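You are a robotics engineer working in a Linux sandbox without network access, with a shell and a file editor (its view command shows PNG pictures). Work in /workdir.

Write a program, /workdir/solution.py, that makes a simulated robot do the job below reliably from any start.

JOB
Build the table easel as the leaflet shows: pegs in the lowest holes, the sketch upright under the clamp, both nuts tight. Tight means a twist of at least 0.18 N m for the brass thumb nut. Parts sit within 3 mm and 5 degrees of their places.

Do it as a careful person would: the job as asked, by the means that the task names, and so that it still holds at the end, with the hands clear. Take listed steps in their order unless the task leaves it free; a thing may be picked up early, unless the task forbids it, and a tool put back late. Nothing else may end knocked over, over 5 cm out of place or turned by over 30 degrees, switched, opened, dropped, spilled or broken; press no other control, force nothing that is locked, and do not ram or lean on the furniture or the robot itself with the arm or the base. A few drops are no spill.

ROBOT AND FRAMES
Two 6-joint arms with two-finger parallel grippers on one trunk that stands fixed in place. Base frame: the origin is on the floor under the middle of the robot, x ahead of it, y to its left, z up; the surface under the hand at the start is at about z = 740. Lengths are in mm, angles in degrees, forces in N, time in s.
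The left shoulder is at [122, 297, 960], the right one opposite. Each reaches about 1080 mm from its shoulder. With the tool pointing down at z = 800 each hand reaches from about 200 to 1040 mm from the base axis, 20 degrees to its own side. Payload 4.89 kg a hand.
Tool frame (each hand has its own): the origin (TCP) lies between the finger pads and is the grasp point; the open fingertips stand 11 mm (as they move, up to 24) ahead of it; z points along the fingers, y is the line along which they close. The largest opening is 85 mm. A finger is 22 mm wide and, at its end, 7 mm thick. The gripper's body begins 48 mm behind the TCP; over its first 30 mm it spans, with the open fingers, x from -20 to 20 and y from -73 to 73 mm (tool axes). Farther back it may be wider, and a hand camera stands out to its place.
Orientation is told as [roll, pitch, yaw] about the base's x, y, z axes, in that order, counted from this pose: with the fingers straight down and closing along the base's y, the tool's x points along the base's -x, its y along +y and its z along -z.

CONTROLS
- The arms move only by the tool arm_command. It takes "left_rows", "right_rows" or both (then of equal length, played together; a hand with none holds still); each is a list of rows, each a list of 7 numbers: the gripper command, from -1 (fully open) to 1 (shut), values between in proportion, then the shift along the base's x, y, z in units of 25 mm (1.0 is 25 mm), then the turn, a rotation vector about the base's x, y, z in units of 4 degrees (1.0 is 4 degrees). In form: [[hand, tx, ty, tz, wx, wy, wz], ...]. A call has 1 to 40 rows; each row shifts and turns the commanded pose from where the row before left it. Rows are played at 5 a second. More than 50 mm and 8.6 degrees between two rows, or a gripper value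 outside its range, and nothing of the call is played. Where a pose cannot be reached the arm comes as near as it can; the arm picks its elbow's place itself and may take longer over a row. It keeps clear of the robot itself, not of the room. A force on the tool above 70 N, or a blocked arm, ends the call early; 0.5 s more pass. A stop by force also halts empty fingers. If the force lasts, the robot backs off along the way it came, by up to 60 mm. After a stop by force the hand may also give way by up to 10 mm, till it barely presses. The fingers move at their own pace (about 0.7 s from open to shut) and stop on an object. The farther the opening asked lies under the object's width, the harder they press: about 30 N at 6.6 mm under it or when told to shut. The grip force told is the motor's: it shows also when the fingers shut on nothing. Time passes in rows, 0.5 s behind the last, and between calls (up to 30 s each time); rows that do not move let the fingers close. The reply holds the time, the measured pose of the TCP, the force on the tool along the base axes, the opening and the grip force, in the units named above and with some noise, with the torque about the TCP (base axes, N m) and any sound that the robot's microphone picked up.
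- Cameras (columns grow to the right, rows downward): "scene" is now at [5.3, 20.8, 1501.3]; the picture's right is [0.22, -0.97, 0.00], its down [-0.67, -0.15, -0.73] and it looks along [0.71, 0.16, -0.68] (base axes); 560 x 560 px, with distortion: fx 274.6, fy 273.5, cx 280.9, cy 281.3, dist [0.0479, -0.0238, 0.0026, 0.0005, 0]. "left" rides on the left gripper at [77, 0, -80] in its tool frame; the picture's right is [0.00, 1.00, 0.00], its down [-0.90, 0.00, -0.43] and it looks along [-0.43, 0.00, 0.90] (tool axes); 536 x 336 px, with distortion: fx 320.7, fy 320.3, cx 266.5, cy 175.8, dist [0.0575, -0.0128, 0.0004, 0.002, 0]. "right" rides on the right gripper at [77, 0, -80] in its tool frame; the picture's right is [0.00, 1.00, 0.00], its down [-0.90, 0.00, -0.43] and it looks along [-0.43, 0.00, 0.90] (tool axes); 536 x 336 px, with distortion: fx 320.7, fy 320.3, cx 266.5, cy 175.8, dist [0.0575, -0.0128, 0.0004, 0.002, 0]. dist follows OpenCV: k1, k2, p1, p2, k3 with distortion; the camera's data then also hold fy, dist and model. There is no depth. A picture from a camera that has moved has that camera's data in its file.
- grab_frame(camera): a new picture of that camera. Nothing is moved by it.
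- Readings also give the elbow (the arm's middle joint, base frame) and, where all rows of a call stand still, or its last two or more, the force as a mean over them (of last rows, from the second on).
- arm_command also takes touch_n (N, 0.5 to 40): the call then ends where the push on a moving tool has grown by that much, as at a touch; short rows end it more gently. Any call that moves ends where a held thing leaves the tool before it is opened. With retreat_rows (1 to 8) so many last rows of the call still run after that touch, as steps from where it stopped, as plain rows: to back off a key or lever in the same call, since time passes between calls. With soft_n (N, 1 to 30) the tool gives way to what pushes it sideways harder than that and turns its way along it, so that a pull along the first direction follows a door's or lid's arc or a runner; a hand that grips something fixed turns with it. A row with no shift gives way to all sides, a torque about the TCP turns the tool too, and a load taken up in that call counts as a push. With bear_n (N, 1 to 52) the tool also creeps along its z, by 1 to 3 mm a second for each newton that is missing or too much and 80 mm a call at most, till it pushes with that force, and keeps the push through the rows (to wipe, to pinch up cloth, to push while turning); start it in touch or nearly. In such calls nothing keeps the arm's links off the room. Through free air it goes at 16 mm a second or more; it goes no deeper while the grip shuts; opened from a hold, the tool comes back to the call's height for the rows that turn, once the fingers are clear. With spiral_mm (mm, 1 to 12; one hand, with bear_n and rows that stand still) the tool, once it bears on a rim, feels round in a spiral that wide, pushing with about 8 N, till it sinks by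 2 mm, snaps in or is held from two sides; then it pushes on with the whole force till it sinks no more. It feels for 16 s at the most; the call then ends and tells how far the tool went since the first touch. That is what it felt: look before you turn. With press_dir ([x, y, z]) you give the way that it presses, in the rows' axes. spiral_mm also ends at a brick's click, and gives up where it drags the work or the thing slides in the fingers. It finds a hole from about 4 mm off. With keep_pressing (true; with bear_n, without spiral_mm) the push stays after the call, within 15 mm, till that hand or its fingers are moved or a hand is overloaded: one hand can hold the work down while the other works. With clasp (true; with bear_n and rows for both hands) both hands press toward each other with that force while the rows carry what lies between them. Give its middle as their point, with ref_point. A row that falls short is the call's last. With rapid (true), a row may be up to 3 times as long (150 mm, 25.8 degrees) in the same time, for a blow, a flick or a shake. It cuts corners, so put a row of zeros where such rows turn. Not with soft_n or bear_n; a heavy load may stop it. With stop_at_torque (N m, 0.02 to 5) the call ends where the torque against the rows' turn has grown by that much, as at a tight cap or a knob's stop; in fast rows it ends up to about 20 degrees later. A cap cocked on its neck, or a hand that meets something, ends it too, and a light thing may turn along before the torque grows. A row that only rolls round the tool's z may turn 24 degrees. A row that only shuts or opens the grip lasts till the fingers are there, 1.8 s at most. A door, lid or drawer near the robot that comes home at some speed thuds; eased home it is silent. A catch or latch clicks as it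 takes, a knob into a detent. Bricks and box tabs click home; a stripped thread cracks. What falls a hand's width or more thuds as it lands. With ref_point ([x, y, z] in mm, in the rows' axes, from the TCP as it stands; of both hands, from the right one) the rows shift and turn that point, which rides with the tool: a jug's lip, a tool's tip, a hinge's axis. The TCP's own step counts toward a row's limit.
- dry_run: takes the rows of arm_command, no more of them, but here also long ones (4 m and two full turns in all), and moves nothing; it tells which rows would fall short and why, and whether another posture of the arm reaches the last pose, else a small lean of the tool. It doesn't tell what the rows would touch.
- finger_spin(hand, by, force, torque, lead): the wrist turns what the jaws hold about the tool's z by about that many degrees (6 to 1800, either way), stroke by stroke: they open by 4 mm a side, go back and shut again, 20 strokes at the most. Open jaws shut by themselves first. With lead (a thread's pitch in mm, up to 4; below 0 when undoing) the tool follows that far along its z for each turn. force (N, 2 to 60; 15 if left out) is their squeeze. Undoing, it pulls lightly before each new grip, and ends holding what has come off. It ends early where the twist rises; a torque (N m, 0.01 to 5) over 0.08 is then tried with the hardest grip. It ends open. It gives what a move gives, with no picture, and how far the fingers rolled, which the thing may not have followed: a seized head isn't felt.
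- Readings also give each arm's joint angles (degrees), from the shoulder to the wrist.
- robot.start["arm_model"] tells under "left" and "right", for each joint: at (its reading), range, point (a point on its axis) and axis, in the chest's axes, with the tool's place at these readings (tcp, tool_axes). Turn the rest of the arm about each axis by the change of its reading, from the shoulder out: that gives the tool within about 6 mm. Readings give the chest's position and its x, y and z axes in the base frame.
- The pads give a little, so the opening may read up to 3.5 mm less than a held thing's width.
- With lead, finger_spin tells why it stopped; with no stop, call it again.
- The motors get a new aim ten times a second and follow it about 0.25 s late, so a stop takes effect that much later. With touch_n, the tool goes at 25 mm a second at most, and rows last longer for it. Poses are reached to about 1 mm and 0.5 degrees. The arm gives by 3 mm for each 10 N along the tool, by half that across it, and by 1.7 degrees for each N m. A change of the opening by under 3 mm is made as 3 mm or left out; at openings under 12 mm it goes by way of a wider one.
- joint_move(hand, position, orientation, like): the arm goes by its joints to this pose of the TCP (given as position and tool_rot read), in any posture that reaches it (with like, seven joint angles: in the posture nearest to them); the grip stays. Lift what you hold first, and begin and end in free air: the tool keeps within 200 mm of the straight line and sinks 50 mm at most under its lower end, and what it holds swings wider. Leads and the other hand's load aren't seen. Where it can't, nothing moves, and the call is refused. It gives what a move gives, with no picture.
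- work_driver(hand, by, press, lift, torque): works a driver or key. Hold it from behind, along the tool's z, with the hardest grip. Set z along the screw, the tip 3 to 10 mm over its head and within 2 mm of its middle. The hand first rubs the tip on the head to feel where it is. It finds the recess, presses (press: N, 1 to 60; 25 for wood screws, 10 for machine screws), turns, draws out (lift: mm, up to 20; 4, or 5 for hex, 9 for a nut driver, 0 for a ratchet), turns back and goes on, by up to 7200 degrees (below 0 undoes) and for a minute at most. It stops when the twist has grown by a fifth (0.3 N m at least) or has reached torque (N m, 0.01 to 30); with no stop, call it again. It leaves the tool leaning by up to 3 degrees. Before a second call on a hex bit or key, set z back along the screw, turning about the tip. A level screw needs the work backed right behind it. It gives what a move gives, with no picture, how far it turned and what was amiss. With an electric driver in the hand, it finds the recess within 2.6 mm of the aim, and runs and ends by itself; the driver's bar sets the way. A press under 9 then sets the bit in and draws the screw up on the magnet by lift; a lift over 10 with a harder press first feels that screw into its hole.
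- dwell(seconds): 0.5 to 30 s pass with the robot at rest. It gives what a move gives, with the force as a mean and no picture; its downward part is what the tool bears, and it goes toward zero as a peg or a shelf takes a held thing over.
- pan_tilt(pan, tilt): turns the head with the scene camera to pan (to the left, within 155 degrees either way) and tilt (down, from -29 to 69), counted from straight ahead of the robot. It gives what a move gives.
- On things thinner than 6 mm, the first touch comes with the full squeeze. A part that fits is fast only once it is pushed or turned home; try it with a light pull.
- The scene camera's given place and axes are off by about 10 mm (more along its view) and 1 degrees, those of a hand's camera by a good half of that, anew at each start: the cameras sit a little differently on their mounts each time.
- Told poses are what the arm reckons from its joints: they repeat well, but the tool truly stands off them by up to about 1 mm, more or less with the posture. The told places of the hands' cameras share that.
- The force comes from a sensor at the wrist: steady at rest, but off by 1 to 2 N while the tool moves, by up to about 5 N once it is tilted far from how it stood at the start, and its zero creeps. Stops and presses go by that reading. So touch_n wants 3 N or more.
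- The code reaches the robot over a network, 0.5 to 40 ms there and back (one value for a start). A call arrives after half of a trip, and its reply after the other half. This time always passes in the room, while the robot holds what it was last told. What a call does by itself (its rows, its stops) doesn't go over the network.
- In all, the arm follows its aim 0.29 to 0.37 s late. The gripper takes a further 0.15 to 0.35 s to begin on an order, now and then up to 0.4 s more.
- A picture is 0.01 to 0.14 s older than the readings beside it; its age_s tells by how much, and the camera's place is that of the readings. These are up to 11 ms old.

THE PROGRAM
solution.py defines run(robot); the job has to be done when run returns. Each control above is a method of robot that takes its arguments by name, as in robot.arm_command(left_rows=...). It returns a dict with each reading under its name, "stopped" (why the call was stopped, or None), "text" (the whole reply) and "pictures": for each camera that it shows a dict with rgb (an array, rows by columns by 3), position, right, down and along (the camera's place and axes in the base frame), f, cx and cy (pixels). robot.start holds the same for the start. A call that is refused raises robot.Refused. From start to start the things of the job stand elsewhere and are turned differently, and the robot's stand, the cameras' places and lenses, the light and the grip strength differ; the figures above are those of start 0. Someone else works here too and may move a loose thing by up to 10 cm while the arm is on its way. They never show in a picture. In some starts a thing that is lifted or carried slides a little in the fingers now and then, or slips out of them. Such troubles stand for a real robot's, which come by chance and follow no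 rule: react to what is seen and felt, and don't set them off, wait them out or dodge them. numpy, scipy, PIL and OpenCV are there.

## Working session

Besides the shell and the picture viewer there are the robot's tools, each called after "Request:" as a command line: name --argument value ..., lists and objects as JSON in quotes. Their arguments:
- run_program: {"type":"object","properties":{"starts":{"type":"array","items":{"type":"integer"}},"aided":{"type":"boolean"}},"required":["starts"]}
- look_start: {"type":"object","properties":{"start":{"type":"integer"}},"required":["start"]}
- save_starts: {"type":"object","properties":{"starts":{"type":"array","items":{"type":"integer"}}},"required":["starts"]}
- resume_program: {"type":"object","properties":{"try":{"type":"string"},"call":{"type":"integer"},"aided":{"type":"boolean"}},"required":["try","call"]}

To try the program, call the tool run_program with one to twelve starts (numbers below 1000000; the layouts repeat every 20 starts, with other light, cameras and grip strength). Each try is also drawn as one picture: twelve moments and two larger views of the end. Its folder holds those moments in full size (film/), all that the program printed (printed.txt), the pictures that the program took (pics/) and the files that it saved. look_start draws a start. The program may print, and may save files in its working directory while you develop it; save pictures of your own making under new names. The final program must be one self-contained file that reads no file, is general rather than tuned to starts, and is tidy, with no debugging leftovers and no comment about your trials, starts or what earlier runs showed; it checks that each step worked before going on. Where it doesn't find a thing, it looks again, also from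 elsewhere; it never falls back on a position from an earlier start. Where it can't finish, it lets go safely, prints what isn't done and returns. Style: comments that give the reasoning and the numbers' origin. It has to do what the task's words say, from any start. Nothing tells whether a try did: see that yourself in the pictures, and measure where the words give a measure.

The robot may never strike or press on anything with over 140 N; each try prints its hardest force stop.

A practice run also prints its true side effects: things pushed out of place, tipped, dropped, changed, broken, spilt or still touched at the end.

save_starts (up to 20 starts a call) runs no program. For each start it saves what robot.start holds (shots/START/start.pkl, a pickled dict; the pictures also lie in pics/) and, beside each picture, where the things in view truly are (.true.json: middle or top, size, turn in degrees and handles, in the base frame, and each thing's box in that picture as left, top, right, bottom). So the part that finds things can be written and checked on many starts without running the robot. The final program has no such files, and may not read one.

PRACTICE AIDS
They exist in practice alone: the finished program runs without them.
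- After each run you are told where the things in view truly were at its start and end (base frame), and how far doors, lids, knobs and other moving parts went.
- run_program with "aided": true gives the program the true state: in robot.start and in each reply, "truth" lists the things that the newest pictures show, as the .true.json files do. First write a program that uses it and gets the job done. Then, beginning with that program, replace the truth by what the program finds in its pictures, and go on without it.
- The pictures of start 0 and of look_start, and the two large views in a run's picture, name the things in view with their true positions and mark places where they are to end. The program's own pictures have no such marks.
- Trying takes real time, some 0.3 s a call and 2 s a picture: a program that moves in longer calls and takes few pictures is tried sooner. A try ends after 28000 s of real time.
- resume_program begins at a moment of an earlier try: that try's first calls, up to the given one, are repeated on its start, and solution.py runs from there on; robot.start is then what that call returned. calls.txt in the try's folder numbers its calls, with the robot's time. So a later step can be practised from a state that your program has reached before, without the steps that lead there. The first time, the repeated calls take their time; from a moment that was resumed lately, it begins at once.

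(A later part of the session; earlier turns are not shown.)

```bash
cd /workdir/dev; (timeout 500 python3 t_mc.py nut 30 touch > /tmp/mc_before.txt 2>&1 &) ; sleep 8; cp p8_hands.py /tmp/p8_before.py; cp p9_job.py /tmp/p9_before.py
cat > e54.py <<'E'
from ed import *
f='p8_hands.py'
sub(f,'''        # A nut that has rolled up to a wall is taken by its faces.
''','''        # A nut that has rolled up to a wall is taken by its faces. If it lies flat there, it is
        # only 4 mm wider than the fingers, which must then be nearly parallel to the wall.
''')
sub(f,'''for a in (-90, 90) for lean in (0, -15, 15)],
''','''for a in (-90, 90) for lean in (0, -15, 15)]
        + [(floor @ rz(a), 26.5, lean, 0, LAST_RESORT + abs(lean) / 8) for a in range(0, 30, 5)
           for floor in (shift(0, 0, 2), shift(0, 0, 13) @ FLIP) for lean in (0, -20, 20)],
''')
f='p9_job.py'
sub(f,'''        """Set the load down as it lay before: where it came from, or on the bare table."""
''','''        """Set the load down: where it came from, if it lay level there, or on the bare table."""
''')
sub(f,'''        spots = itertools.chain([hold.source] * (thing.kind != "canvas"),
                                self.free_spots(stand_in, [self.base.footprint(40)]))
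''','''        spots = itertools.chain([] if thing.kind == "canvas" or leaning(stand_in) else [hold.source],
                                self.free_spots(stand_in, [self.base.footprint(40)], leaning(stand_in)))
''')
sub(f,'''        turns = quarter_turns(thing.kind, thing.pose)
        leaning = [level(thing), thing.pose] if gap(level(thing), thing.pose)[1] > 10 else []
        return any(self.shift_to(thing, self.free_spots(thing, [self.base.footprint(40)], rests), wanted)
                   for rests, wanted in ((turns, useful), (turns, None), ([level(thing)], useful), (leaning, None))
                   if rests)
''','''        turns = quarter_turns(thing.kind, thing.pose)
        wishes = (turns, useful), (turns, None), ([level(thing)], useful), (leaning(thing), None)
        return any(self.shift_to(thing, self.free_spots(thing, [self.base.footprint(40)], rests), wanted)
                   for rests, wanted in wishes if rests)
''')
sub('p8_hands.py','''def quarter_turns(kind, pose):
''','''def leaning(thing):
    """For a thing that leans on another, the ways to set it down: level, or else as it is."""
    return [level(thing), thing.pose] if gap(level(thing), thing.pose)[1] > 10 else []


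def quarter_turns(kind, pose):
''')
E
python3 e54.py; cat >> t_227c.py <<'E'
print(W.relay(thing,among))
W.things.append(Thing('holder',shift(709,-315,W.table)@rz(-109)))
print(len(W.holds(thing,thing.pose)),W.relay(thing,among))
E
time python3 t_227c.py | cut -c1-160; timeout 450 python3 t_mc.py nut 30 touch; echo before; cat /tmp/mc_before.txt
```

```text
[-52.95  64.93   7.9 ] [188.23  34.65   7.9 ] ((573.4932861328125, -287.9674072265625), (200.0, 100.00003051757812), 87.57311248779297) ((604.9390869140625, -49
14
(np.float64(13.553794449643192), np.float64(16.322394448235627), 'right', 23, array([-0.34,  0.  , -0.94]), array([0., 1., 0.]))
(np.float64(13.553794234453107), np.float64(16.322394176553644), 'right', 53, array([-0.34,  0.03, -0.94]), array([0.09, 1.  , 0.  ]))
(np.float64(13.553794284864125), np.float64(12.668305685044743), 'right', 29, array([-0.34, -0.03, -0.94]), array([-0.09,  1.  , -0.  ]))
(np.float64(9.609813490065335), np.float64(12.294119683328063), 'right', 21, array([ 0.,  0., -1.]), array([0., 1., 0.]))
(np.float64(13.553794012070284), np.float64(12.167209182023726), 'right', 47, array([-0.34,  0.06, -0.94]), array([0.18, 0.98, 0.  ]))
(np.float64(13.553794012070284), np.float64(12.16720918202327), 'right', 46, array([-0.34,  0.06, -0.94]), array([-0.18, -0.98, -0.  ]))
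(np.float64(9.609813285469954), np.float64(11.779097062843448), 'right', 51, array([ 0.,  0., -1.]), array([0.09, 1.  , 0.  ]))
(np.float64(9.609813285469954), np.float64(11.779097062843448), 'right', 51, array([ 0.,  0., -1.]), array([-0.09, -1.  , -0.  ]))
(np.float64(8.55236394782878), np.float64(5.695061971342966), 'right', 35, array([-0.34, -0.06, -0.94]), array([-0.17,  0.99, -0.  ]))
(np.float64(8.180641971282512), np.float64(5.2137486408041696), 'right', 40, array([-0.33,  0.09, -0.94]), array([-0.26, -0.97, -0.  ]))
(np.float64(8.180641971282512), np.float64(5.2137486408041696), 'right', 41, array([-0.33,  0.09, -0.94]), array([0.26, 0.97, 0.  ]))
(np.float64(7.419652363827026), np.float64(5.125155636028921), 'right', 27, array([ 0.,  0., -1.]), array([-0.09,  1.  , -0.  ]))
take right 22.5
spot [ 690.   -270.    754.25] [ 0.  0. -1.]
True
take right 22.5
spot [ 600.   -450.    754.25] [ 0.  0. -1.]
14 True
  nut 5 rest 2 [699. 130.] rel [-132.   31.] base 0 holds 0  no hand can bring a nu
  nut 12 rest 0 [721.  18.] rel [70. 94.] base 0 holds 0  no hand can bring a nu
  nut 13 rest 2 [ 705. -129.] rel [129.  88.] base 1 holds 0  no hand can bring a nu
  nut 16 rest 1 [ 690. -107.] rel [88. 94.] base 0 holds 0  no hand can bring a nu
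  nut 18 rest 1 [711. -66.] rel [66. 94.] base 0 holds 0  no hand can bring a nu
  nut 20 rest 0 [711.  50.] rel [-50.  95.] base 0 holds 0  no hand can bring a nu
  nut 21 rest 2 [ 596. -399.] rel [349.  -1.] block 0 holds 0  no hand can bring a nu
  nut 22 rest 1 [690. -38.] rel [38. 94.] base 0 holds 0  no hand can bring a nu
  nut 23 rest 2 [ 727. -176.] rel [270. 121.] holder 0 holds 0  no hand can bring a nu
  nut 27 rest 2 [718. -30.] rel [128.  87.] base 0 holds 0  no hand can bring a nu
  nut 28 rest 2 [ 618. -155.] rel [268.   9.] block 0 holds 0  no hand can bring a nu
nut failed 11 of 30 55s
before
  nut 3 rest 0 [693. -34.] rel [134.  26.] base 0 holds 0  no hand can bring a nu
  nut 5 rest 2 [699. 130.] rel [-132.   31.] base 0 holds 0  no hand can bring a nu
  nut 6 rest 1 [898. 222.] rel [-88. 323.] leaflet 0 holds 0  no hand can bring a nu
  nut 7 rest 1 [ 513. -204.] rel [155. -84.] block 0 holds 0  no hand can bring a nu
  nut 12 rest 0 [721.  18.] rel [70. 94.] base 0 holds 0  no hand can bring a nu
  nut 13 rest 2 [ 705. -129.] rel [129.  88.] base 1 holds 0  no hand can bring a nu
  nut 16 rest 1 [ 690. -107.] rel [88. 94.] base 0 holds 0  no hand can bring a nu
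  nut 18 rest 1 [711. -66.] rel [66. 94.] base 0 holds 0  no hand can bring a nu
  nut 20 rest 0 [711.  50.] rel [-50.  95.] base 0 holds 0  no hand can bring a nu
  nut 21 rest 2 [ 596. -399.] rel [349.  -1.] block 0 holds 0  no hand can bring a nu
  nut 22 rest 1 [690. -38.] rel [38. 94.] base 0 holds 0  no hand can bring a nu
  nut 23 rest 2 [ 727. -176.] rel [270. 121.] holder 0 holds 0  no hand can bring a nu
  nut 26 rest 1 [670. -89.] rel [241.  47.] block 0 holds 0  no hand can bring a nu
  nut 27 rest 2 [718. -30.] rel [128.  87.] base 0 holds 0  no hand can bring a nu
  nut 28 rest 2 [ 618. -155.] rel [268.   9.] block 0 holds 0  no hand can bring a nu
nut failed 15 of 30 29s
real	0m7.889s
user	0m7.857s
sys	0m0.024s
```

```bash
cd /workdir/dev; python3 build.py resume=079_start227:15
```

```text
resume at call [['532', '1020.8', 's', 'arm_command'], ['533', '1020.8', 's', 'grab_frame']] 1020.8
2496 lines
```

Request:
resume_program --try "075_start227" --call 512 --aided true

```text
start 227: the program ran to its end; ended at 1548 s after 244 calls; force stops 0; side effects: none; picture: runs/083_start227/film.png
truly, at the start (base frame, mm): easel base middle [677.0, -16.0, 770.0], turned -66.0 degrees; canvas ledge middle [650.0, 279.0, 749.0], turned -86.0 degrees; sketched canvas middle [709.0, -315.0, 811.0], turned -109.0 degrees; canvas clamp middle [726.0, 270.0, 749.0], turned -90.0 degrees; top rail middle [802.0, 309.0, 746.0], turned -73.0 degrees; steel water cup middle [470.0, -336.0, 765.0], turned 32.0 degrees; easel upright middle [497.0, 214.0, 748.0], turned 9.0 degrees; ledge peg middle [833.0, -71.0, 764.0], turned 4.0 degrees; brass washer middle [553.0, -217.0, 769.0], turned -93.0 degrees; easel upright middle [581.0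, 326.0, 748.0], turned -4.0 degrees; ledge peg middle [866.0, -226.0, 764.0], turned -84.0 degrees; brass washer middle [550.0, -272.0, 769.0], turned -93.0 degrees; brass thumb nut middle [543.0, -347.0, 767.0], turned -93.0 degrees; brass thumb nut middle [599.0, -349.0, 767.0], turned -93.0 degrees; canvas holder middle [709.0, -315.0, 755.0], turned -109.0 degrees; small parts block middle [574.0, -288.0, 754.0], turned -93.0 degrees
truly, at the end (base frame, mm): easel base middle [605.0, -50.0, 770.0], turned -90.0 degrees; canvas ledge middle [634.0, -50.0, 845.0], turned -90.0 degrees; sketched canvas middle [639.0, -50.0, 912.0], turned -90.0 degrees; canvas clamp middle [659.0, -50.0, 976.0], turned -90.0 degrees; top rail middle [673.0, -50.0, 999.0], turned -90.0 degrees; steel water cup middle [556.0, -133.0, 774.0], turned -57.0 degrees; easel upright middle [651.0, -110.0, 888.0], turned -90.0 degrees; ledge peg middle [624.0, 11.0, 831.0], turned -90.0 degrees; easel upright middle [651.0, 10.0, 888.0], turned -91.0 degrees; ledge peg middle [624.0, -110.0, 831.0], turned 85.0 degrees; brass thumb nut middle [675.0, -109.0, 1014.0], turned 143.0 degrees; brass thumb nut middle [674.0, 10.0, 1014.0], turned 121.0 degrees
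While fitting the nut: no nut is in sight.
While fitting the nut: the nut met something on the way down.
While fitting the nut: the nut has slipped out of the fingers.
The easel is built.
```

```bash
cd /workdir/dev; grep -v "seat \|found\|arrived" ../runs/083_start227/log.txt | cut -c1-150 | grep -v "^ *[0-9.]*      \[" | sed -n 1,80p
```

```text
 994.1   result nut [ 0.53  1.46 -0.78  0.05  0.11 -0.  ] 0.34 1 [0.34, 0.33, 0.26]
1005.2   result nut [ 1.65  1.6  -2.25  0.08  0.    0.  ] 0.33 5 [0.33, 0.32, 0.22]
1005.2 TROUBLE no nut is in sight 
1059.4   hunt nut 0.67 [ 639.18 -237.63  746.75] 5
1059.4     close 0.79 [ 638.94 -237.74  752.68] tilt 141.15
1059.4 == checkpoint 15
1059.4 take nut right merit -10.0 cost 10.0 opening 48
1069.9 sight nut [-0.47  0.25  0.21 -0.   -0.   -0.15] 0.88
1072.9   down [-0.23  0.03 -0.19  0.27  0.12  0.08] [0.6 1.  0.2] None 
1074.7   shut [-0.24  0.05 -0.28  0.27  0.12  0.08] 26.80 45.00 [0.68 1.4  0.38]
1078.5   in hand [ 0.53  0.19 -0.01  0.    0.    0.  ] 0.82
1081.0    # right ['stopped in row 10 (right hand): TOUCH'] [-2.3  2.3 -2.1] 26.80
1081.0   set down [-0.79 -0.31  8.67] [-1.7  2.4 -1.2] stopped in row 10 (right hand): the force on the tool changed by as much as was asked; the comm
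1082.4 TROUBLE the nut met something on the way down 
1086.3   in hand [ 0.43 -0.05 -0.04 -0.    0.    0.  ] 0.84
1093.3    # right ['stopped in row 32 (right hand): TOUCH'] [ 0.6 -1.   0.1] 26.80
1093.3   set down [ 0.67 -0.23  1.18] [ 1.  -1.3  0.8] stopped in row 32 (right hand): the force on the tool changed by as much as was asked; the comm
1147.4   hunt nut 0.85 [ 600.97 -450.26  746.75] 5
1147.4     close 0.82 [ 600.9  -450.33  747.24] tilt 180.00
1147.4 == checkpoint 115
1147.4 take nut right merit -13.5 cost 10.0 opening 48
1155.5 sight nut [-1.87  0.08  1.09 -0.   -0.   -0.01] 0.83
1158.5   down [ 0.86 -0.08 -0.67 -0.11  0.3  -0.32] [ 0.  -1.4  0. ] None 
1160.5   shut [ 0.93 -0.08 -0.74 -0.11  0.3  -0.32] 26.00 44.70 [ 0.12 -1.31  0.25]
1166.1   in hand [-0.75  0.04 -0.39 -0.   -0.    0.  ] 0.86
1169.4    # right ['stopped in row 14 (right hand): TOUCH'] [ 2.   2.1 -0.3] 26.00
1169.4   set down [ 0.24 -0.23  4.45] [2.7 2.3 0.6] stopped in row 14 (right hand): the force on the tool changed by as much as was asked; the command
1172.6 take nut right merit -19.5 cost 10.0 opening 48
1178.9 sight nut [-0.81 -0.01 -0.05 -0.    0.   -1.29] 0.79
1181.7   down [ 1.55 -0.28  0.24  0.28  0.1   0.22] [-4.4 -1.7 -1.9] None 
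1183.5   shut [ 1.41 -0.27  0.24  0.18  0.1   0.22] 26.00 44.20 [-4.4  -1.51 -1.63]
1185.1    # right ['stopped in row 5 (right hand): the held thing left the tool'] [-4.4  -1.51 -1.63] 26.00
1185.1 TROUBLE the nut has slipped out of the fingers 
1238.7   hunt nut 0.82 [ 609.85 -403.3   746.75] 5
1238.7     close 0.85 [ 609.73 -403.29  747.25] tilt 180.00
1238.7 == checkpoint 215
1238.7 take nut right merit -20.0 cost 20.0 opening 48
1246.0 sight nut [ 0.14  0.13  0.47 -0.   -0.   -0.01] 0.74
1249.1   down [ 0.26  0.03 -0.6   0.    0.   -0.12] [-0.4  0.4 -0.2] None 
1250.7   shut [ 0.16  0.13 -0.6   0.    0.    0.28] 26.00 44.80 [-0.41  0.61 -0.01]
1253.5   in hand [-0.52 -0.06  0.03 -0.   -0.01 -0.  ] 0.71
1253.5   loose [-1.53  1.27 -0.93] 0.84 0.79
1257.7    # right ['stopped in row 17 (right hand): TOUCH'] [-0.1  0.8 -0.6] 26.00
1257.7   set down [0.04 0.06 1.11] [ 0.1  0.8 -0.5] stopped in row 17 (right hand): the force on the tool changed by as much as was asked; the command
1260.9 take nut right merit -17.1 cost 10.0 opening 48
1265.1 sight nut [-0.07 -0.62  0.37  0.    0.   -0.01] 0.68
1267.9   down [ 0.56  0.1  -0.25 -0.03 -0.1  -0.37] [ 0.2 -1.1  0.5] None 
1269.7   shut [ 0.49  0.1  -0.33  0.04 -0.1  -0.44] 26.00 45.10 [ 0.18 -1.24  0.4 ]
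1276.7   in hand [ 0.14 -0.1   0.   -0.    0.    0.  ] 0.44
1276.7   loose [-0.12  3.53 -0.  ] 0.69 0.67
1276.7   SLID
1280.4    # right ['stopped in row 15 (right hand): TOUCH'] [ 0.  -1.2 -0.2] 26.00
1280.4   set down [0.16 0.28 3.77] [ 0.3 -1.   0.4] stopped in row 15 (right hand): the force on the tool changed by as much as was asked; the command
1283.6 take nut right merit -12.3 cost 10.0 opening 48
1287.0 sight nut [ 3.25  2.9   0.05 -0.    0.    0.5 ] 0.91
1289.9   down [ 0.33 -0.33  0.44  0.16  0.    0.14] [-2.3  2.6 -1.2] None 
1291.7   shut [ 0.47 -0.33  0.3   0.16  0.    0.14] 26.80 44.60 [-2.08  2.46 -1.07]
1296.5   in hand [-0.37  0.05  0.04  0.    0.   -0.01] 0.80
1300.5    # right ['stopped in row 17 (right hand): TOUCH'] [ 0.2 -1.2  0. ] 26.80
1300.5   set down [0.03 0.64 1.74] [ 0.1 -1.4  0.7] stopped in row 17 (right hand): the force on the tool changed by as much as was asked; the command
1303.7 take nut right merit 0.0 cost 0.0 opening 48
1305.8 sight nut [-1.64  0.4   0.59 -0.   -0.   -0.01] 0.94
1308.6   down [-0.24 -0.1  -0.89  0.1   0.3  -0.21] [-0.5  1.3 -0.3] None 
1310.4   shut [-0.24 -0.2  -0.59  0.1   0.3  -0.21] 26.80 44.30 [-0.8   1.06 -0.01]
1316.0   in hand [ 0.18 -0.1   0.1   0.   -0.    0.  ] 0.78
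1316.0   loose [-0.81  1.33  0.49] 0.87 0.83
1316.0   easel [ 1.16  1.32 -0.25 -0.    0.    0.36] 0.64
1316.0   stud alone 0.64 with washer 0.80
1316.0   mate [-0.03 -0.07 -0.1   0.01  0.02 -0.  ] 0.80 top [ 0.05 -0.11 -0.1 ]
1317.8   in hand [ 0.21 -0.06  0.1   0.   -0.    0.  ] 0.79
1317.8   loose [-0.85  1.36  0.53] 0.85 0.81
1317.8   stud alone 0.68 with washer 0.88
1317.8   mate [-0.01 -0.01  0.05 -0.03  0.02 -0.  ] 0.88 top [ 0.09  0.01 -0.05]
1319.9   in hand [ 0.25 -0.07  0.09  0.   -0.    0.  ] 0.83
1319.9   stud alone 0.80 with washer 0.89
1319.9   mate [-0.12 -0.11  0.46 -0.   -0.03 -0.  ] 0.89 top [-0.14 -0.1   0.42]
1327.1    # right ['stopped in row 1 (right hand): TOUCH'] [-1.1  1.8 -0.9] 26.40
1327.1     stopped stopped in row 1 (right hand): the force on the tool changed by as much as was asked; the commanded pose now lies on the row's line
1327.9   tip 7.78
1334.4   landed 5.74 6.58
```

```bash
cd /workdir/dev; python3 build.py final; cp ../solution.py final_084.py; python3 -m py_compile ../solution.py; grep -n "DEV\|log(\|shot(\|pickle\|truth\|open(" ../solution.py; awk 'length>120{print FILENAME": "FNR}' ../solution.py; python3 -m pyflakes ../solution.py 2>&1 | head; diff final_074.py final_084.py
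```

```text
2402 lines
403:        r, g, b = np.moveaxis(np.log(cv2.GaussianBlur(self.rgb.astype(np.float32), (0, 0), 0.8) + 4), 2, 0)
python3.13: No module named pyflakes
1065a1066,1074
>     if max(row[0] for row in found) < 0.72:     # a true fit meets more; it may stand steeply against a wall
>         _, _, level, rest = found[0]
>         if kind in ROUND:       # a washer is the same both ways up
>             steep = [rz(yaw) @ ry(a) for yaw in range(0, 360, 30)
>                      for a in ((30, 60) if kind == "washer" else (30, 60, 120, 150))]
>         else:
>             steep = [rz(yaw) @ tilt @ rest for yaw in (0, 180)
>                      for tilt in (*map(rx, range(45, 360, 90)), ry(30), ry(-30))]
>         found += [trial(level, way, True) for way in steep]
1294c1303,1304
<         # A nut that has rolled up to a wall is taken by its faces.
---
>         # A nut that has rolled up to a wall is taken by its faces. If it lies flat there, it is
>         # only 4 mm wider than the fingers, which must then be nearly parallel to the wall.
1298c1308,1310
<         + [(shift(10, 0, 7.5) @ ry(-90) @ rz(a), 15, lean, 0, 14) for a in (-90, 90) for lean in (0, -15, 15)],
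---
>         + [(shift(10, 0, 7.5) @ ry(-90) @ rz(a), 15, lean, 0, 14) for a in (-90, 90) for lean in (0, -15, 15)]
>         + [(floor @ rz(a), 26.5, lean, 0, LAST_RESORT + abs(lean) / 8) for a in range(0, 30, 5)
>            for floor in (shift(0, 0, 2), shift(0, 0, 13) @ FLIP) for lean in (0, -20, 20)],
1315a1328,1332
> def leaning(thing):
>     """For a thing that leans on another, the ways to set it down: level, or else as it is."""
>     return [level(thing), thing.pose] if gap(level(thing), thing.pose)[1] > 10 else []
> 
> 
1334a1352
>         self.barred = []        # patches of the table where something unseen was in a load's way
1387c1405
<         taken = [t.footprint() for t in self.things if t is not thing] + list(keep_off)
---
>         taken = [t.footprint() for t in self.things if t is not thing] + list(keep_off) + self.barred
1509a1528
>             self.barred.append(Thing(thing.kind, spot).footprint(20))
1551,1552c1570,1571
< # doubt: how far short of its stop it counts as home. A washer any higher is on the stud's
< # chamfer. The canvas has no rim to land on: if it touches early, it has slid down in the fingers.
---
> # doubt: how far short of its stop it counts as home. The canvas has no rim to land on: if it
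> # touches early, it has slid down in the fingers.
1561c1580
<     "washer": Fitting([10], 5.3, 3, [(0, 0, 27), (24, 36, 14), (24, -36, 14), (22, 0, 14)], retreat=32, doubt=0.6),
---
>     "washer": Fitting([10], 5.3, 3, [(0, 0, 27), (24, 36, 14), (24, -36, 14), (22, 0, 14)], retreat=32),
1871c1890,1891
<         quarter turn, or else laid where it can be given one. True if it was moved."""
---
>         quarter turn, or else laid where it can be given one. One that leans on something is
>         at least taken into the open, where it comes to rest. True if it was moved."""
1877a1898
>         wishes = (turns, useful), (turns, None), ([level(thing)], useful), (leaning(thing), None)
1879c1900
<                    for rests, wanted in ((turns, useful), (turns, None), ([level(thing)], useful)) if rests)
---
>                    for rests, wanted in wishes if rests)
1957a1979,1994
>     def sight_tip(self, views, upright, sigma, screens, first):
>         """The best of a first fit of an upright and of others from all its likely leans. Over
>         the rail only its stud's tip shows, and one fit may catch on the hole's rim beside it."""
>         straight = self.base.pose @ upright.place
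>         foot, tip = shift(0, 0, SOCKET_DEPTH / 2), (0, 0, STUD_TIP)
>         found = [first]
>         for forward, aside in itertools.product((-1, -0.5, 0, 0.5, 1), (-0.5, 0, 0.5)):     # 2 mm apart at the tip
>             start = straight @ foot @ rx(forward) @ ry(aside) @ inv(foot)
>             move, edges = fit(views, [Thing("upright", start)], start @ foot, sigma, screens, (10, 5, 2.5))
>             found.append((move @ start @ inv(upright.pose), edges))
> 
>         def likelihood(move, edges):
>             return edges - 0.012 * np.linalg.norm(apply(move @ upright.pose, tip) - apply(straight, tip))
> 
>         return max(found, key=lambda row: likelihood(*row))
> 
1977a2015,2016
>             if thing.kind == "washer":
>                 move, edges = self.sight_tip(views, mate, sigma, self.solids([mate, thing]), (move, edges))
2032c2071
<         """The height at which a nut that is held 4.5 mm aside lands on its stud's tip."""
---
>         """The height at which a washer or nut that is held 4.5 mm aside lands on its stud's tip."""
2044,2046c2083,2087
<         if thing.kind == "nut":     # it sinks by 2.3 mm only, which shows in two touches side by side
<             limits[:] = self.touch_stud(arm, goal, fitting) - 1.2
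<             height = limits[0] + 4
---
>         # A nut sinks by 2.3 mm only, and a washer may hang on the thread not much deeper. That
>         # shows in two touches side by side. On the stud's chamfer they are at most 1 mm down.
>         if thing.kind in ("washer", "nut"):
>             tip = self.touch_stud(arm, goal, fitting)
>             limits[:], height = tip - (1.2 if thing.kind == "nut" else 1.5), tip + 2.8
2320c2361
<         """Set the load down as it lay before: where it came from, or on the bare table."""
---
>         """Set the load down: where it came from, if it lay level there, or on the bare table."""
2323,2324c2364,2365
<         spots = itertools.chain([hold.source] * (thing.kind != "canvas"),
<                                 self.free_spots(stand_in, [self.base.footprint(40)]))
---
>         spots = itertools.chain([] if thing.kind == "canvas" or leaning(stand_in) else [hold.source],
>                                 self.free_spots(stand_in, [self.base.footprint(40)], leaning(stand_in)))
```

Request:
run_program --starts '[236,237,238,239,240,241,242,243,244,245,246,247]'

```text
start 236: the program ran to its end; ended at 1111 s after 524 calls; force stops 0; side effects: none; picture: runs/084_start236/film.png
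truly, at the start (base frame, mm): easel base middle [609.0, 91.0, 770.0], turned -171.0 degrees; canvas ledge middle [645.0, 326.0, 749.0], turned -94.0 degrees; sketched canvas middle [872.0, -110.0, 811.0], turned -106.0 degrees; canvas clamp middle [735.0, 363.0, 749.0], turned -86.0 degrees; top rail middle [795.0, 320.0, 746.0], turned -90.0 degrees; steel water cup middle [671.0, -60.0, 765.0], turned -176.0 degrees; easel upright middle [515.0, 378.0, 748.0], turned -3.0 degrees; ledge peg middle [477.0, -33.0, 764.0], turned -153.0 degrees; brass washer middle [571.0, -164.0, 769.0], turned -86.0 degrees; easel upright middle [568.0, 365.0, 748.0], turned -3.0 degrees; ledge peg middle [611.0, -65.0, 764.0], turned -133.0 degrees; brass washer middle [575.0, -219.0, 769.0], turned -86.0 degrees; brass thumb nut middle [576.0, -294.0, 767.0], turned -86.0 degrees; brass thumb nut middle [631.0, -290.0, 767.0], turned -86.0 degrees; small parts block middle [599.0, -232.0, 754.0], turned -86.0 degrees; canvas holder middle [872.0, -110.0, 755.0], turned -106.0 degrees
truly, at the end (base frame, mm): easel base middle [574.0, 86.0, 770.0], turned -81.0 degrees; canvas ledge middle [604.0, 90.0, 845.0], turned -81.0 degrees; sketched canvas middle [609.0, 90.0, 912.0], turned -81.0 degrees; canvas clamp middle [629.0, 94.0, 976.0], turned -81.0 degrees; top rail middle [643.0, 96.0, 998.0], turned 99.0 degrees; steel water cup middle [538.0, -3.0, 774.0], turned 107.0 degrees; easel upright middle [630.0, 34.0, 888.0], turned -81.0 degrees; ledge peg middle [584.0, 148.0, 831.0], turned 104.0 degrees; easel upright middle [611.0, 152.0, 888.0], turned -81.0 degrees; ledge peg middle [596.0, 29.0, 832.0], turned 55.0 degrees; brass washer middle [635.0, 155.0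, 1005.0], turned 30.0 degrees; brass thumb nut middle [636.0, 156.0, 1014.0], turned -106.0 degrees; brass thumb nut middle [654.0, 38.0, 1014.0], turned 46.0 degrees
While setting the base: the base has slipped out of the fingers.
The easel is built.

start 237: the program ran to its end; ended at 1114 s after 514 calls; force stops 0; side effects: none; picture: runs/084_start237/film.png
truly, at the start (base frame, mm): easel base middle [638.0, -43.0, 770.0], turned -13.0 degrees; canvas ledge middle [856.0, -106.0, 749.0], turned -73.0 degrees; sketched canvas middle [797.0, -374.0, 811.0], turned -72.0 degrees; canvas clamp middle [720.0, 214.0, 749.0], turned -72.0 degrees; top rail middle [846.0, 101.0, 746.0], turned -82.0 degrees; steel water cup middle [549.0, -270.0, 765.0], turned -154.0 degrees; easel upright middle [531.0, 250.0, 748.0], turned 9.0 degrees; ledge peg middle [538.0, -425.0, 764.0], turned 73.0 degrees; brass washer middle [626.0, -280.0, 769.0], turned -90.0 degrees; easel upright middle [601.0, 223.0, 748.0], turned 4.0 degrees; ledge peg middle [591.0, -178.0, 764.0], turned -110.0 degrees; brass washer middle [626.0, -335.0, 769.0], turned -90.0 degrees; brass thumb nut middle [622.0, -410.0, 767.0], turned -90.0 degrees; brass thumb nut middle [678.0, -410.0, 767.0], turned -90.0 degrees; small parts block middle [650.0, -350.0, 754.0], turned -90.0 degrees; canvas holder middle [797.0, -374.0, 755.0], turned -72.0 degrees
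truly, at the end (base frame, mm): easel base middle [594.0, -20.0, 770.0], turned -90.0 degrees; canvas ledge middle [624.0, -20.0, 846.0], turned -90.0 degrees; sketched canvas middle [630.0, -21.0, 912.0], turned -90.0 degrees; canvas clamp middle [650.0, -20.0, 976.0], turned -90.0 degrees; top rail middle [664.0, -21.0, 998.0], turned -91.0 degrees; steel water cup middle [544.0, -101.0, 774.0], turned 175.0 degrees; easel upright middle [641.0, -80.0, 888.0], turned -91.0 degrees; ledge peg middle [613.0, -80.0, 831.0], turned -130.0 degrees; easel upright middle [642.0, 40.0, 888.0], turned -90.0 degrees; brass thumb nut middle [667.0, 40.0, 1014.0], turned -77.0 degrees; brass thumb nut middle [666.0, -80.0, 1014.0], turned -106.0 degrees
The easel is built.

start 238: the program ran to its end; ended at 1098 s after 505 calls; force stops 0; side effects: none; picture: runs/084_start238/film.png
truly, at the start (base frame, mm): easel base middle [787.0, 67.0, 770.0], turned 5.0 degrees; canvas ledge middle [696.0, 429.0, 749.0], turned -97.0 degrees; sketched canvas middle [826.0, -137.0, 811.0], turned -80.0 degrees; canvas clamp middle [782.0, 408.0, 749.0], turned -88.0 degrees; top rail middle [850.0, 396.0, 746.0], turned -89.0 degrees; steel water cup middle [540.0, -180.0, 765.0], turned -5.0 degrees; easel upright middle [528.0, 339.0, 748.0], turned 1.0 degrees; ledge peg middle [571.0, 32.0, 764.0], turned 144.0 degrees; brass washer middle [672.0, -128.0, 769.0], turned -101.0 degrees; easel upright middle [593.0, 429.0, 748.0], turned 0.0 degrees; ledge peg middle [662.0, 272.0, 764.0], turned 9.0 degrees; brass washer middle [661.0, -182.0, 769.0], turned -101.0 degrees; brass thumb nut middle [643.0, -255.0, 767.0], turned -101.0 degrees;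 brass thumb nut middle [698.0, -265.0, 767.0], turned -101.0 degrees; small parts block middle [682.0, -201.0, 754.0], turned -101.0 degrees; canvas holder middle [826.0, -137.0, 755.0], turned -80.0 degrees
truly, at the end (base frame, mm): easel base middle [597.0, 81.0, 770.0], turned -80.0 degrees; canvas ledge middle [626.0, 86.0, 846.0], turned -80.0 degrees; sketched canvas middle [631.0, 87.0, 912.0], turned -80.0 degrees; canvas clamp middle [651.0, 91.0, 976.0], turned -80.0 degrees; top rail middle [665.0, 93.0, 998.0], turned 100.0 degrees; steel water cup middle [562.0, -9.0, 774.0], turned -24.0 degrees; ledge peg middle [626.0, 26.0, 831.0], turned -67.0 degrees; easel upright middle [653.0, 31.0, 888.0], turned -80.0 degrees; ledge peg middle [605.0, 143.0, 831.0], turned -127.0 degrees; brass thumb nut middle [657.0, 152.0, 1014.0], turned -97.0 degrees; brass thumb nut middle [677.0, 35.0, 1014.0], turned -116.0 degrees
The easel is built.

start 239: the program ran to its end; ended at 1234 s after 546 calls; force stops 0; side effects: none; picture: runs/084_start239/film.png
truly, at the start (base frame, mm): easel base middle [619.0, 76.0, 770.0], turned -84.0 degrees; canvas ledge middle [652.0, 422.0, 749.0], turned -89.0 degrees; sketched canvas middle [764.0, -170.0, 811.0], turned -86.0 degrees; canvas clamp middle [730.0, 357.0, 749.0], turned -86.0 degrees; top rail middle [791.0, 379.0, 746.0], turned -89.0 degrees; steel water cup middle [474.0, -3.0, 765.0], turned -31.0 degrees; easel upright middle [508.0, 367.0, 748.0], turned 3.0 degrees; ledge peg middle [800.0, 62.0, 764.0], turned -117.0 degrees; brass washer middle [546.0, -107.0, 769.0], turned -85.0 degrees; easel upright middle [575.0, 370.0, 748.0], turned -4.0 degrees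; ledge peg middle [917.0, -123.0, 764.0], turned 40.0 degrees; brass washer middle [550.0, -161.0, 769.0], turned -85.0 degrees; brass thumb nut middle [552.0, -236.0, 767.0], turned -85.0 degrees; brass thumb nut middle [608.0, -232.0, 767.0], turned -85.0 degrees; small parts block middle [575.0, -174.0, 754.0], turned -85.0 degrees; canvas holder middle [764.0, -170.0, 755.0], turned -86.0 degrees
truly, at the end (base frame, mm): easel base middle [619.0, 76.0, 770.0], turned -84.0 degrees; canvas ledge middle [649.0, 79.0, 846.0], turned -84.0 degrees; sketched canvas middle [654.0, 81.0, 912.0], turned -84.0 degrees; canvas clamp middle [675.0, 83.0, 976.0], turned -84.0 degrees; top rail middle [689.0, 84.0, 998.0], turned 96.0 degrees; steel water cup middle [579.0, -10.0, 774.0], turned -51.0 degrees; easel upright middle [672.0, 22.0, 888.0], turned -84.0 degrees; ledge peg middle [631.0, 138.0, 831.0], turned -138.0 degrees; easel upright middle [659.0, 141.0, 888.0], turned -84.0 degrees; ledge peg middle [645.0, 19.0, 831.0], turned -95.0 degrees; brass thumb nut middle [697.0, 25.0, 1014.0], turned -104.0 degrees; brass thumb nut middle [684.0, 144.0, 1014.0], turned -92.0 degrees
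While fitting the clamp: the clamp has slipped out of the fingers.
While fitting the nut: the nut has slipped out of the fingers.
The easel is built.

start 240: the program ran to its end; ended at 1013 s after 471 calls; force stops 0; side effects: none; picture: runs/084_start240/film.png
truly, at the start (base frame, mm): easel base middle [752.0, 100.0, 770.0], turned 88.0 degrees; canvas ledge middle [644.0, 440.0, 749.0], turned -88.0 degrees; sketched canvas middle [778.0, -161.0, 811.0], turned -98.0 degrees; canvas clamp middle [729.0, 328.0, 749.0], turned -80.0 degrees; top rail middle [807.0, 420.0, 746.0], turned -88.0 degrees; steel water cup middle [534.0, 151.0, 765.0], turned -10.0 degrees; easel upright middle [515.0, 489.0, 748.0], turned 4.0 degrees; ledge peg middle [927.0, -76.0, 764.0], turned 23.0 degrees; brass washer middle [533.0, -111.0, 769.0], turned -97.0 degrees; easel upright middle [579.0, 470.0, 748.0], turned -2.0 degrees; ledge peg middle [609.0, -35.0, 764.0], turned -93.0 degrees; brass washer middle [527.0, -166.0, 769.0], turned -97.0 degrees; brass thumb nut middle [514.0, -240.0, 767.0], turned -97.0 degrees; brass thumb nut middle [569.0, -246.0, 767.0], turned -97.0 degrees; small parts block middle [549.0, -183.0, 754.0], turned -97.0 degrees; canvas holder middle [778.0, -161.0, 755.0], turned -98.0 degrees
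truly, at the end (base frame, mm): easel base middle [655.0, 111.0, 770.0], turned -100.0 degrees; canvas ledge middle [684.0, 105.0, 845.0], turned -100.0 degrees; sketched canvas middle [689.0, 104.0, 912.0], turned -100.0 degrees; canvas clamp middle [709.0, 101.0, 976.0], turned -100.0 degrees; top rail middle [723.0, 98.0, 998.0], turned -100.0 degrees; steel water cup middle [592.0, 38.0, 774.0], turned -50.0 degrees; easel upright middle [690.0, 44.0, 888.0], turned -100.0 degrees; ledge peg middle [663.0, 48.0, 831.0], turned 132.0 degrees; easel upright middle [711.0, 161.0, 888.0], turned -100.0 degrees; ledge peg middle [684.0, 166.0, 831.0], turned -124.0 degrees; brass thumb nut middle [735.0, 157.0, 1014.0], turned -137.0 degrees; brass thumb nut middle [715.0, 40.0, 1014.0], turned -169.0 degrees
The easel is built.

start 241: the program ran to its end; ended at 1123 s after 506 calls; force stops 0; side effects: none; picture: runs/084_start241/film.png
truly, at the start (base frame, mm): easel base middle [820.0, -38.0, 770.0], turned -57.0 degrees; canvas ledge middle [789.0, 325.0, 749.0], turned -91.0 degrees; sketched canvas middle [934.0, -282.0, 811.0], turned -60.0 degrees; canvas clamp middle [879.0, 247.0, 749.0], turned -99.0 degrees; top rail middle [975.0, 246.0, 746.0], turned -88.0 degrees; steel water cup middle [635.0, -282.0, 765.0], turned 2.0 degrees; easel upright middle [635.0, 279.0, 748.0], turned 1.0 degrees; ledge peg middle [653.0, -72.0, 764.0], turned 18.0 degrees; brass washer middle [737.0, -239.0, 769.0], turned -83.0 degrees; easel upright middle [686.0, 250.0, 748.0], turned 0.0 degrees; ledge peg middle [637.0, -152.0, 764.0], turned 119.0 degrees; brass washer middle [744.0, -294.0, 769.0], turned -83.0 degrees; brass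 thumb nut middle [750.0, -369.0, 767.0], turned -83.0 degrees; brass thumb nut middle [806.0, -361.0, 767.0], turned -83.0 degrees; small parts block middle [770.0, -305.0, 754.0], turned -83.0 degrees
truly, at the end (base frame, mm): easel base middle [665.0, -1.0, 770.0], turned -90.0 degrees; canvas ledge middle [694.0, -1.0, 845.0], turned -90.0 degrees; sketched canvas middle [700.0, -1.0, 912.0], turned -90.0 degrees; canvas clamp middle [720.0, -1.0, 976.0], turned -90.0 degrees; top rail middle [734.0, -2.0, 998.0], turned -90.0 degrees; steel water cup middle [615.0, -84.0, 774.0], turned -28.0 degrees; easel upright middle [711.0, 59.0, 888.0], turned -90.0 degrees; ledge peg middle [684.0, -61.0, 831.0], turned 130.0 degrees; easel upright middle [712.0, -61.0, 888.0], turned -90.0 degrees; ledge peg middle [684.0, 59.0, 831.0], turned 73.0 degrees; brass washer middle [735.0, -61.0, 1005.0], turned -156.0 degrees; brass thumb nut middle [735.0, 59.0, 1014.0], turned 111.0 degrees; brass thumb nut middle [736.0, -61.0, 1014.0], turned 128.0 degrees
The easel is built.

start 242: the program ran to its end; ended at 1265 s after 620 calls; force stops 0; side effects: none; picture: runs/084_start242/film.png
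truly, at the start (base frame, mm): easel base middle [864.0, -30.0, 770.0], turned -2.0 degrees; canvas ledge middle [744.0, 293.0, 749.0], turned -91.0 degrees; sketched canvas middle [898.0, -240.0, 811.0], turned -118.0 degrees; canvas clamp middle [908.0, 265.0, 749.0], turned -95.0 degrees; top rail middle [805.0, 100.0, 746.0], turned 169.0 degrees; steel water cup middle [670.0, 77.0, 765.0], turned 1.0 degrees; easel upright middle [594.0, 305.0, 748.0], turned 0.0 degrees; ledge peg middle [685.0, -205.0, 764.0], turned -137.0 degrees; brass washer middle [677.0, -278.0, 769.0], turned -87.0 degrees; easel upright middle [665.0, 318.0, 748.0], turned 6.0 degrees; ledge peg middle [690.0, -41.0, 764.0], turned -59.0 degrees; brass washer middle [679.0, -333.0, 769.0], turned -87.0 degrees; brass thumb nut middle [679.0, -408.0, 767.0], turned -87.0 degrees; brass thumb nut middle [735.0, -405.0, 767.0], turned -87.0 degrees; small parts block middle [704.0, -346.0, 754.0], turned -87.0 degrees; canvas holder middle [898.0, -240.0, 755.0], turned -118.0 degrees
truly, at the end (base frame, mm): easel base middle [616.0, -50.0, 770.0], turned -90.0 degrees; canvas ledge middle [645.0, -51.0, 845.0], turned -90.0 degrees; sketched canvas middle [651.0, -51.0, 912.0], turned -90.0 degrees; canvas clamp middle [671.0, -50.0, 976.0], turned -90.0 degrees; top rail middle [685.0, -50.0, 998.0], turned -90.0 degrees; steel water cup middle [566.0, -133.0, 774.0], turned 18.0 degrees; easel upright middle [662.0, 9.0, 888.0], turned -90.0 degrees; ledge peg middle [635.0, -110.0, 831.0], turned 79.0 degrees; easel upright middle [662.0, -110.0, 888.0], turned -90.0 degrees; brass thumb nut middle [687.0, 9.0, 1014.0], turned 102.0 degrees; brass thumb nut middle [687.0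, -110.0, 1014.0], turned -108.0 degrees
While fitting the washer: the washer sticks 8 mm short of its place.
The easel is built.

start 243: the program ran to its end; ended at 1082 s after 498 calls; force stops 0; side effects: none; picture: runs/084_start243/film.png
truly, at the start (base frame, mm): easel base middle [697.0, 21.0, 770.0], turned -61.0 degrees; canvas ledge middle [695.0, 394.0, 749.0], turned 89.0 degrees; sketched canvas middle [832.0, -257.0, 811.0], turned -76.0 degrees; canvas clamp middle [789.0, 333.0, 749.0], turned -89.0 degrees; top rail middle [853.0, 297.0, 746.0], turned -91.0 degrees; steel water cup middle [726.0, -384.0, 765.0], turned -4.0 degrees; easel upright middle [537.0, 342.0, 748.0], turned 12.0 degrees; ledge peg middle [878.0, -40.0, 764.0], turned -96.0 degrees; brass washer middle [568.0, -176.0, 769.0], turned -89.0 degrees; easel upright middle [610.0, 311.0, 748.0], turned 2.0 degrees; ledge peg middle [899.0, -111.0, 764.0], turned 118.0 degrees; brass washer middle [569.0, -231.0, 769.0], turned -89.0 degrees; brass thumb nut middle [567.0, -306.0, 767.0], turned -89.0 degrees; brass thumb nut middle [623.0, -305.0, 767.0], turned -89.0 degrees; small parts block middle [593.0, -246.0, 754.0], turned -89.0 degrees; canvas holder middle [832.0, -257.0, 755.0], turned -76.0 degrees
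truly, at the end (base frame, mm): easel base middle [596.0, 0.0, 770.0], turned -90.0 degrees; canvas ledge middle [626.0, 0.0, 846.0], turned -90.0 degrees; sketched canvas middle [631.0, -1.0, 912.0], turned -90.0 degrees; canvas clamp middle [651.0, 0.0, 976.0], turned -90.0 degrees; top rail middle [665.0, 0.0, 998.0], turned -90.0 degrees; steel water cup middle [546.0, -82.0, 774.0], turned -32.0 degrees; easel upright middle [642.0, 60.0, 888.0], turned -90.0 degrees; easel upright middle [643.0, -60.0, 888.0], turned -90.0 degrees; brass thumb nut middle [667.0, 60.0, 1014.0], turned -72.0 degrees; brass thumb nut middle [668.0, -60.0, 1014.0], turned -102.0 degrees
The easel is built.

start 244: the program ran to its end; ended at 1324 s after 644 calls; force stops 0; side effects: none; picture: runs/084_start244/film.png
truly, at the start (base frame, mm): easel base middle [846.0, 64.0, 770.0], turned -88.0 degrees; canvas ledge middle [810.0, 353.0, 749.0], turned -107.0 degrees; sketched canvas middle [860.0, -167.0, 811.0], turned -92.0 degrees; canvas clamp middle [907.0, 445.0, 749.0], turned 89.0 degrees; top rail middle [965.0, 323.0, 746.0], turned 90.0 degrees; steel water cup middle [645.0, 161.0, 765.0], turned -95.0 degrees; easel upright middle [635.0, 396.0, 748.0], turned 5.0 degrees; ledge peg middle [1038.0, 72.0, 764.0], turned -67.0 degrees; brass washer middle [700.0, -121.0, 769.0], turned -92.0 degrees; easel upright middle [708.0, 421.0, 748.0], turned 4.0 degrees; ledge peg middle [619.0, -163.0, 764.0], turned 67.0 degrees; brass washer middle [698.0, -176.0, 769.0], turned -92.0 degrees; brass thumb nut middle [691.0, -250.0, 767.0], turned -92.0 degrees; brass thumb nut middle [747.0, -252.0, 767.0], turned -92.0 degrees; small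 parts block middle [721.0, -191.0, 754.0], turned -92.0 degrees
truly, at the end (base frame, mm): easel base middle [665.0, 102.0, 770.0], turned -90.0 degrees; canvas ledge middle [695.0, 102.0, 845.0], turned -90.0 degrees; sketched canvas middle [700.0, 103.0, 912.0], turned -90.0 degrees; canvas clamp middle [720.0, 102.0, 976.0], turned -90.0 degrees; top rail middle [735.0, 101.0, 998.0], turned -90.0 degrees; steel water cup middle [615.0, 20.0, 774.0], turned -66.0 degrees; easel upright middle [712.0, 42.0, 888.0], turned -90.0 degrees; ledge peg middle [684.0, 42.0, 831.0], turned 88.0 degrees; easel upright middle [712.0, 162.0, 888.0], turned -90.0 degrees; ledge peg middle [684.0, 162.0, 831.0], turned -68.0 degrees; brass thumb nut middle [736.0, 161.0, 1014.0], turned -101.0 degrees; brass thumb nut middle [737.0, 42.0, 1014.0], turned -41.0 degrees
While fitting the washer: the washer sticks 8 mm short of its place.
The easel is built.

start 245: the program ran to its end; ended at 1212 s after 605 calls; force stops 0; side effects: none; picture: runs/084_start245/film.png
truly, at the start (base frame, mm): easel base middle [932.0, 49.0, 770.0], turned -175.0 degrees; canvas ledge middle [689.0, 314.0, 749.0], turned -86.0 degrees; sketched canvas middle [866.0, -171.0, 811.0], turned -80.0 degrees; canvas clamp middle [839.0, 271.0, 749.0], turned -84.0 degrees; top rail middle [858.0, 476.0, 746.0], turned -99.0 degrees; steel water cup middle [735.0, 87.0, 765.0], turned 91.0 degrees; easel upright middle [583.0, 435.0, 748.0], turned -1.0 degrees; ledge peg middle [561.0, -305.0, 764.0], turned 68.0 degrees; brass washer middle [588.0, -53.0, 769.0], turned -105.0 degrees; easel upright middle [627.0, 383.0, 748.0], turned 1.0 degrees; ledge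 peg middle [698.0, -190.0, 764.0], turned -15.0 degrees; brass washer middle [574.0, -106.0, 769.0], turned -105.0 degrees; brass thumb nut middle [551.0, -177.0, 767.0], turned -105.0 degrees; brass thumb nut middle [605.0, -192.0, 767.0], turned -105.0 degrees; small parts block middle [593.0, -126.0, 754.0], turned -105.0 degrees
truly, at the end (base frame, mm): easel base middle [586.0, 130.0, 770.0], turned -80.0 degrees; canvas ledge middle [615.0, 134.0, 846.0], turned -80.0 degrees; sketched canvas middle [620.0, 134.0, 912.0], turned -80.0 degrees; canvas clamp middle [640.0, 139.0, 976.0], turned -80.0 degrees; top rail middle [654.0, 141.0, 998.0], turned 100.0 degrees; steel water cup middle [550.0, 40.0, 774.0], turned 11.0 degrees; easel upright middle [642.0, 79.0, 888.0], turned -81.0 degrees; ledge peg middle [615.0, 74.0, 831.0], turned -132.0 degrees; easel upright middle [621.0, 197.0, 888.0], turned -81.0 degrees; ledge peg middle [594.0, 192.0, 831.0], turned 132.0 degrees; brass thumb nut middle [645.0, 201.0, 1014.0], turned -92.0 degrees; brass thumb nut middle [666.0, 83.0, 1014.0], turned -100.0 degrees
While fitting the washer: the washer sticks 7 mm short of its place.
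The easel is built.

start 246: the program ran to its end; ended at 1210 s after 540 calls; force stops 0; side effects: none; picture: runs/084_start246/film.png
truly, at the start (base frame, mm): easel base middle [816.0, 26.0, 770.0], turned -82.0 degrees; canvas ledge middle [752.0, 315.0, 749.0], turned -89.0 degrees; sketched canvas middle [828.0, -266.0, 811.0], turned -109.0 degrees; canvas clamp middle [822.0, 295.0, 749.0], turned -90.0 degrees; top rail middle [879.0, 314.0, 746.0], turned -90.0 degrees; steel water cup middle [669.0, 1.0, 765.0], turned -102.0 degrees; easel upright middle [575.0, 291.0, 748.0], turned 7.0 degrees; ledge peg middle [767.0, -135.0, 764.0], turned -99.0 degrees; brass washer middle [640.0, -261.0, 769.0], turned -90.0 degrees; easel upright middle [639.0, 329.0, 748.0], turned 5.0 degrees; ledge peg middle [695.0, -151.0, 764.0], turned 86.0 degrees; brass washer middle [640.0, -316.0, 769.0], turned -90.0 degrees; brass thumb nut middle [636.0, -391.0, 767.0], turned -90.0 degrees; brass thumb nut middle [692.0, -391.0, 767.0], turned -90.0 degrees; small parts block middle [664.0, -331.0, 754.0], turned -90.0 degrees; canvas holder middle [828.0, -266.0, 755.0], turned -109.0 degrees
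truly, at the end (base frame, mm): easel base middle [617.0, 0.0, 770.0], turned -91.0 degrees; canvas ledge middle [646.0, 0.0, 845.0], turned -91.0 degrees; sketched canvas middle [652.0, -2.0, 912.0], turned -91.0 degrees; canvas clamp middle [672.0, -1.0, 976.0], turned -91.0 degrees; top rail middle [686.0, -1.0, 998.0], turned -91.0 degrees; steel water cup middle [566.0, -82.0, 774.0], turned -131.0 degrees; easel upright middle [664.0, 59.0, 888.0], turned -91.0 degrees; ledge peg middle [635.0, -60.0, 831.0], turned 88.0 degrees; brass washer middle [688.0, 58.0, 1005.0], turned -160.0 degrees; easel upright middle [663.0, -60.0, 888.0], turned -91.0 degrees; ledge peg middle [637.0, 60.0, 831.0], turned -96.0 degrees; brass thumb nut middle [689.0, 59.0, 1014.0], turned 11.0 degrees; brass thumb nut middle [687.0, -60.0, 1014.0], turned -103.0 degrees
While fitting the ledge: the ledge is not where it was.
The easel is built.

start 247: the program ran to its end; ended at 1059 s after 472 calls; force stops 0; side effects: none; picture: runs/084_start247/film.png
truly, at the start (base frame, mm): easel base middle [677.0, -16.0, 770.0], turned -66.0 degrees; canvas ledge middle [650.0, 279.0, 749.0], turned -86.0 degrees; sketched canvas middle [709.0, -315.0, 811.0], turned -109.0 degrees; canvas clamp middle [726.0, 270.0, 749.0], turned -90.0 degrees; top rail middle [802.0, 309.0, 746.0], turned -73.0 degrees; steel water cup middle [470.0, -336.0, 765.0], turned 32.0 degrees; easel upright middle [497.0, 214.0, 748.0], turned 9.0 degrees; ledge peg middle [833.0, -71.0, 764.0], turned 4.0 degrees; brass washer middle [553.0, -217.0, 769.0], turned -93.0 degrees; easel upright middle [581.0, 326.0, 748.0], turned -4.0 degrees; ledge peg middle [866.0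, -226.0, 764.0], turned -84.0 degrees; brass washer middle [550.0, -272.0, 769.0], turned -93.0 degrees; brass thumb nut middle [543.0, -347.0, 767.0], turned -93.0 degrees; brass thumb nut middle [599.0, -349.0, 767.0], turned -93.0 degrees; small parts block middle [574.0, -288.0, 754.0], turned -93.0 degrees; canvas holder middle [709.0, -315.0, 755.0], turned -109.0 degrees
truly, at the end (base frame, mm): easel base middle [595.0, -49.0, 770.0], turned -90.0 degrees; canvas ledge middle [625.0, -49.0, 845.0], turned -90.0 degrees; sketched canvas middle [630.0, -49.0, 912.0], turned -90.0 degrees; canvas clamp middle [650.0, -49.0, 976.0], turned -90.0 degrees; top rail middle [665.0, -49.0, 998.0], turned -90.0 degrees; steel water cup middle [545.0, -132.0, 774.0], turned -57.0 degrees; easel upright middle [642.0, -109.0, 888.0], turned -90.0 degrees; easel upright middle [642.0, 10.0, 888.0], turned -90.0 degrees; ledge peg middle [614.0, -109.0, 831.0], turned 85.0 degrees; brass thumb nut middle [666.0, 10.0, 1014.0], turned -108.0 degrees; brass thumb nut middle [666.0, -109.0, 1014.0], turned -104.0 degrees
The easel is built.
```

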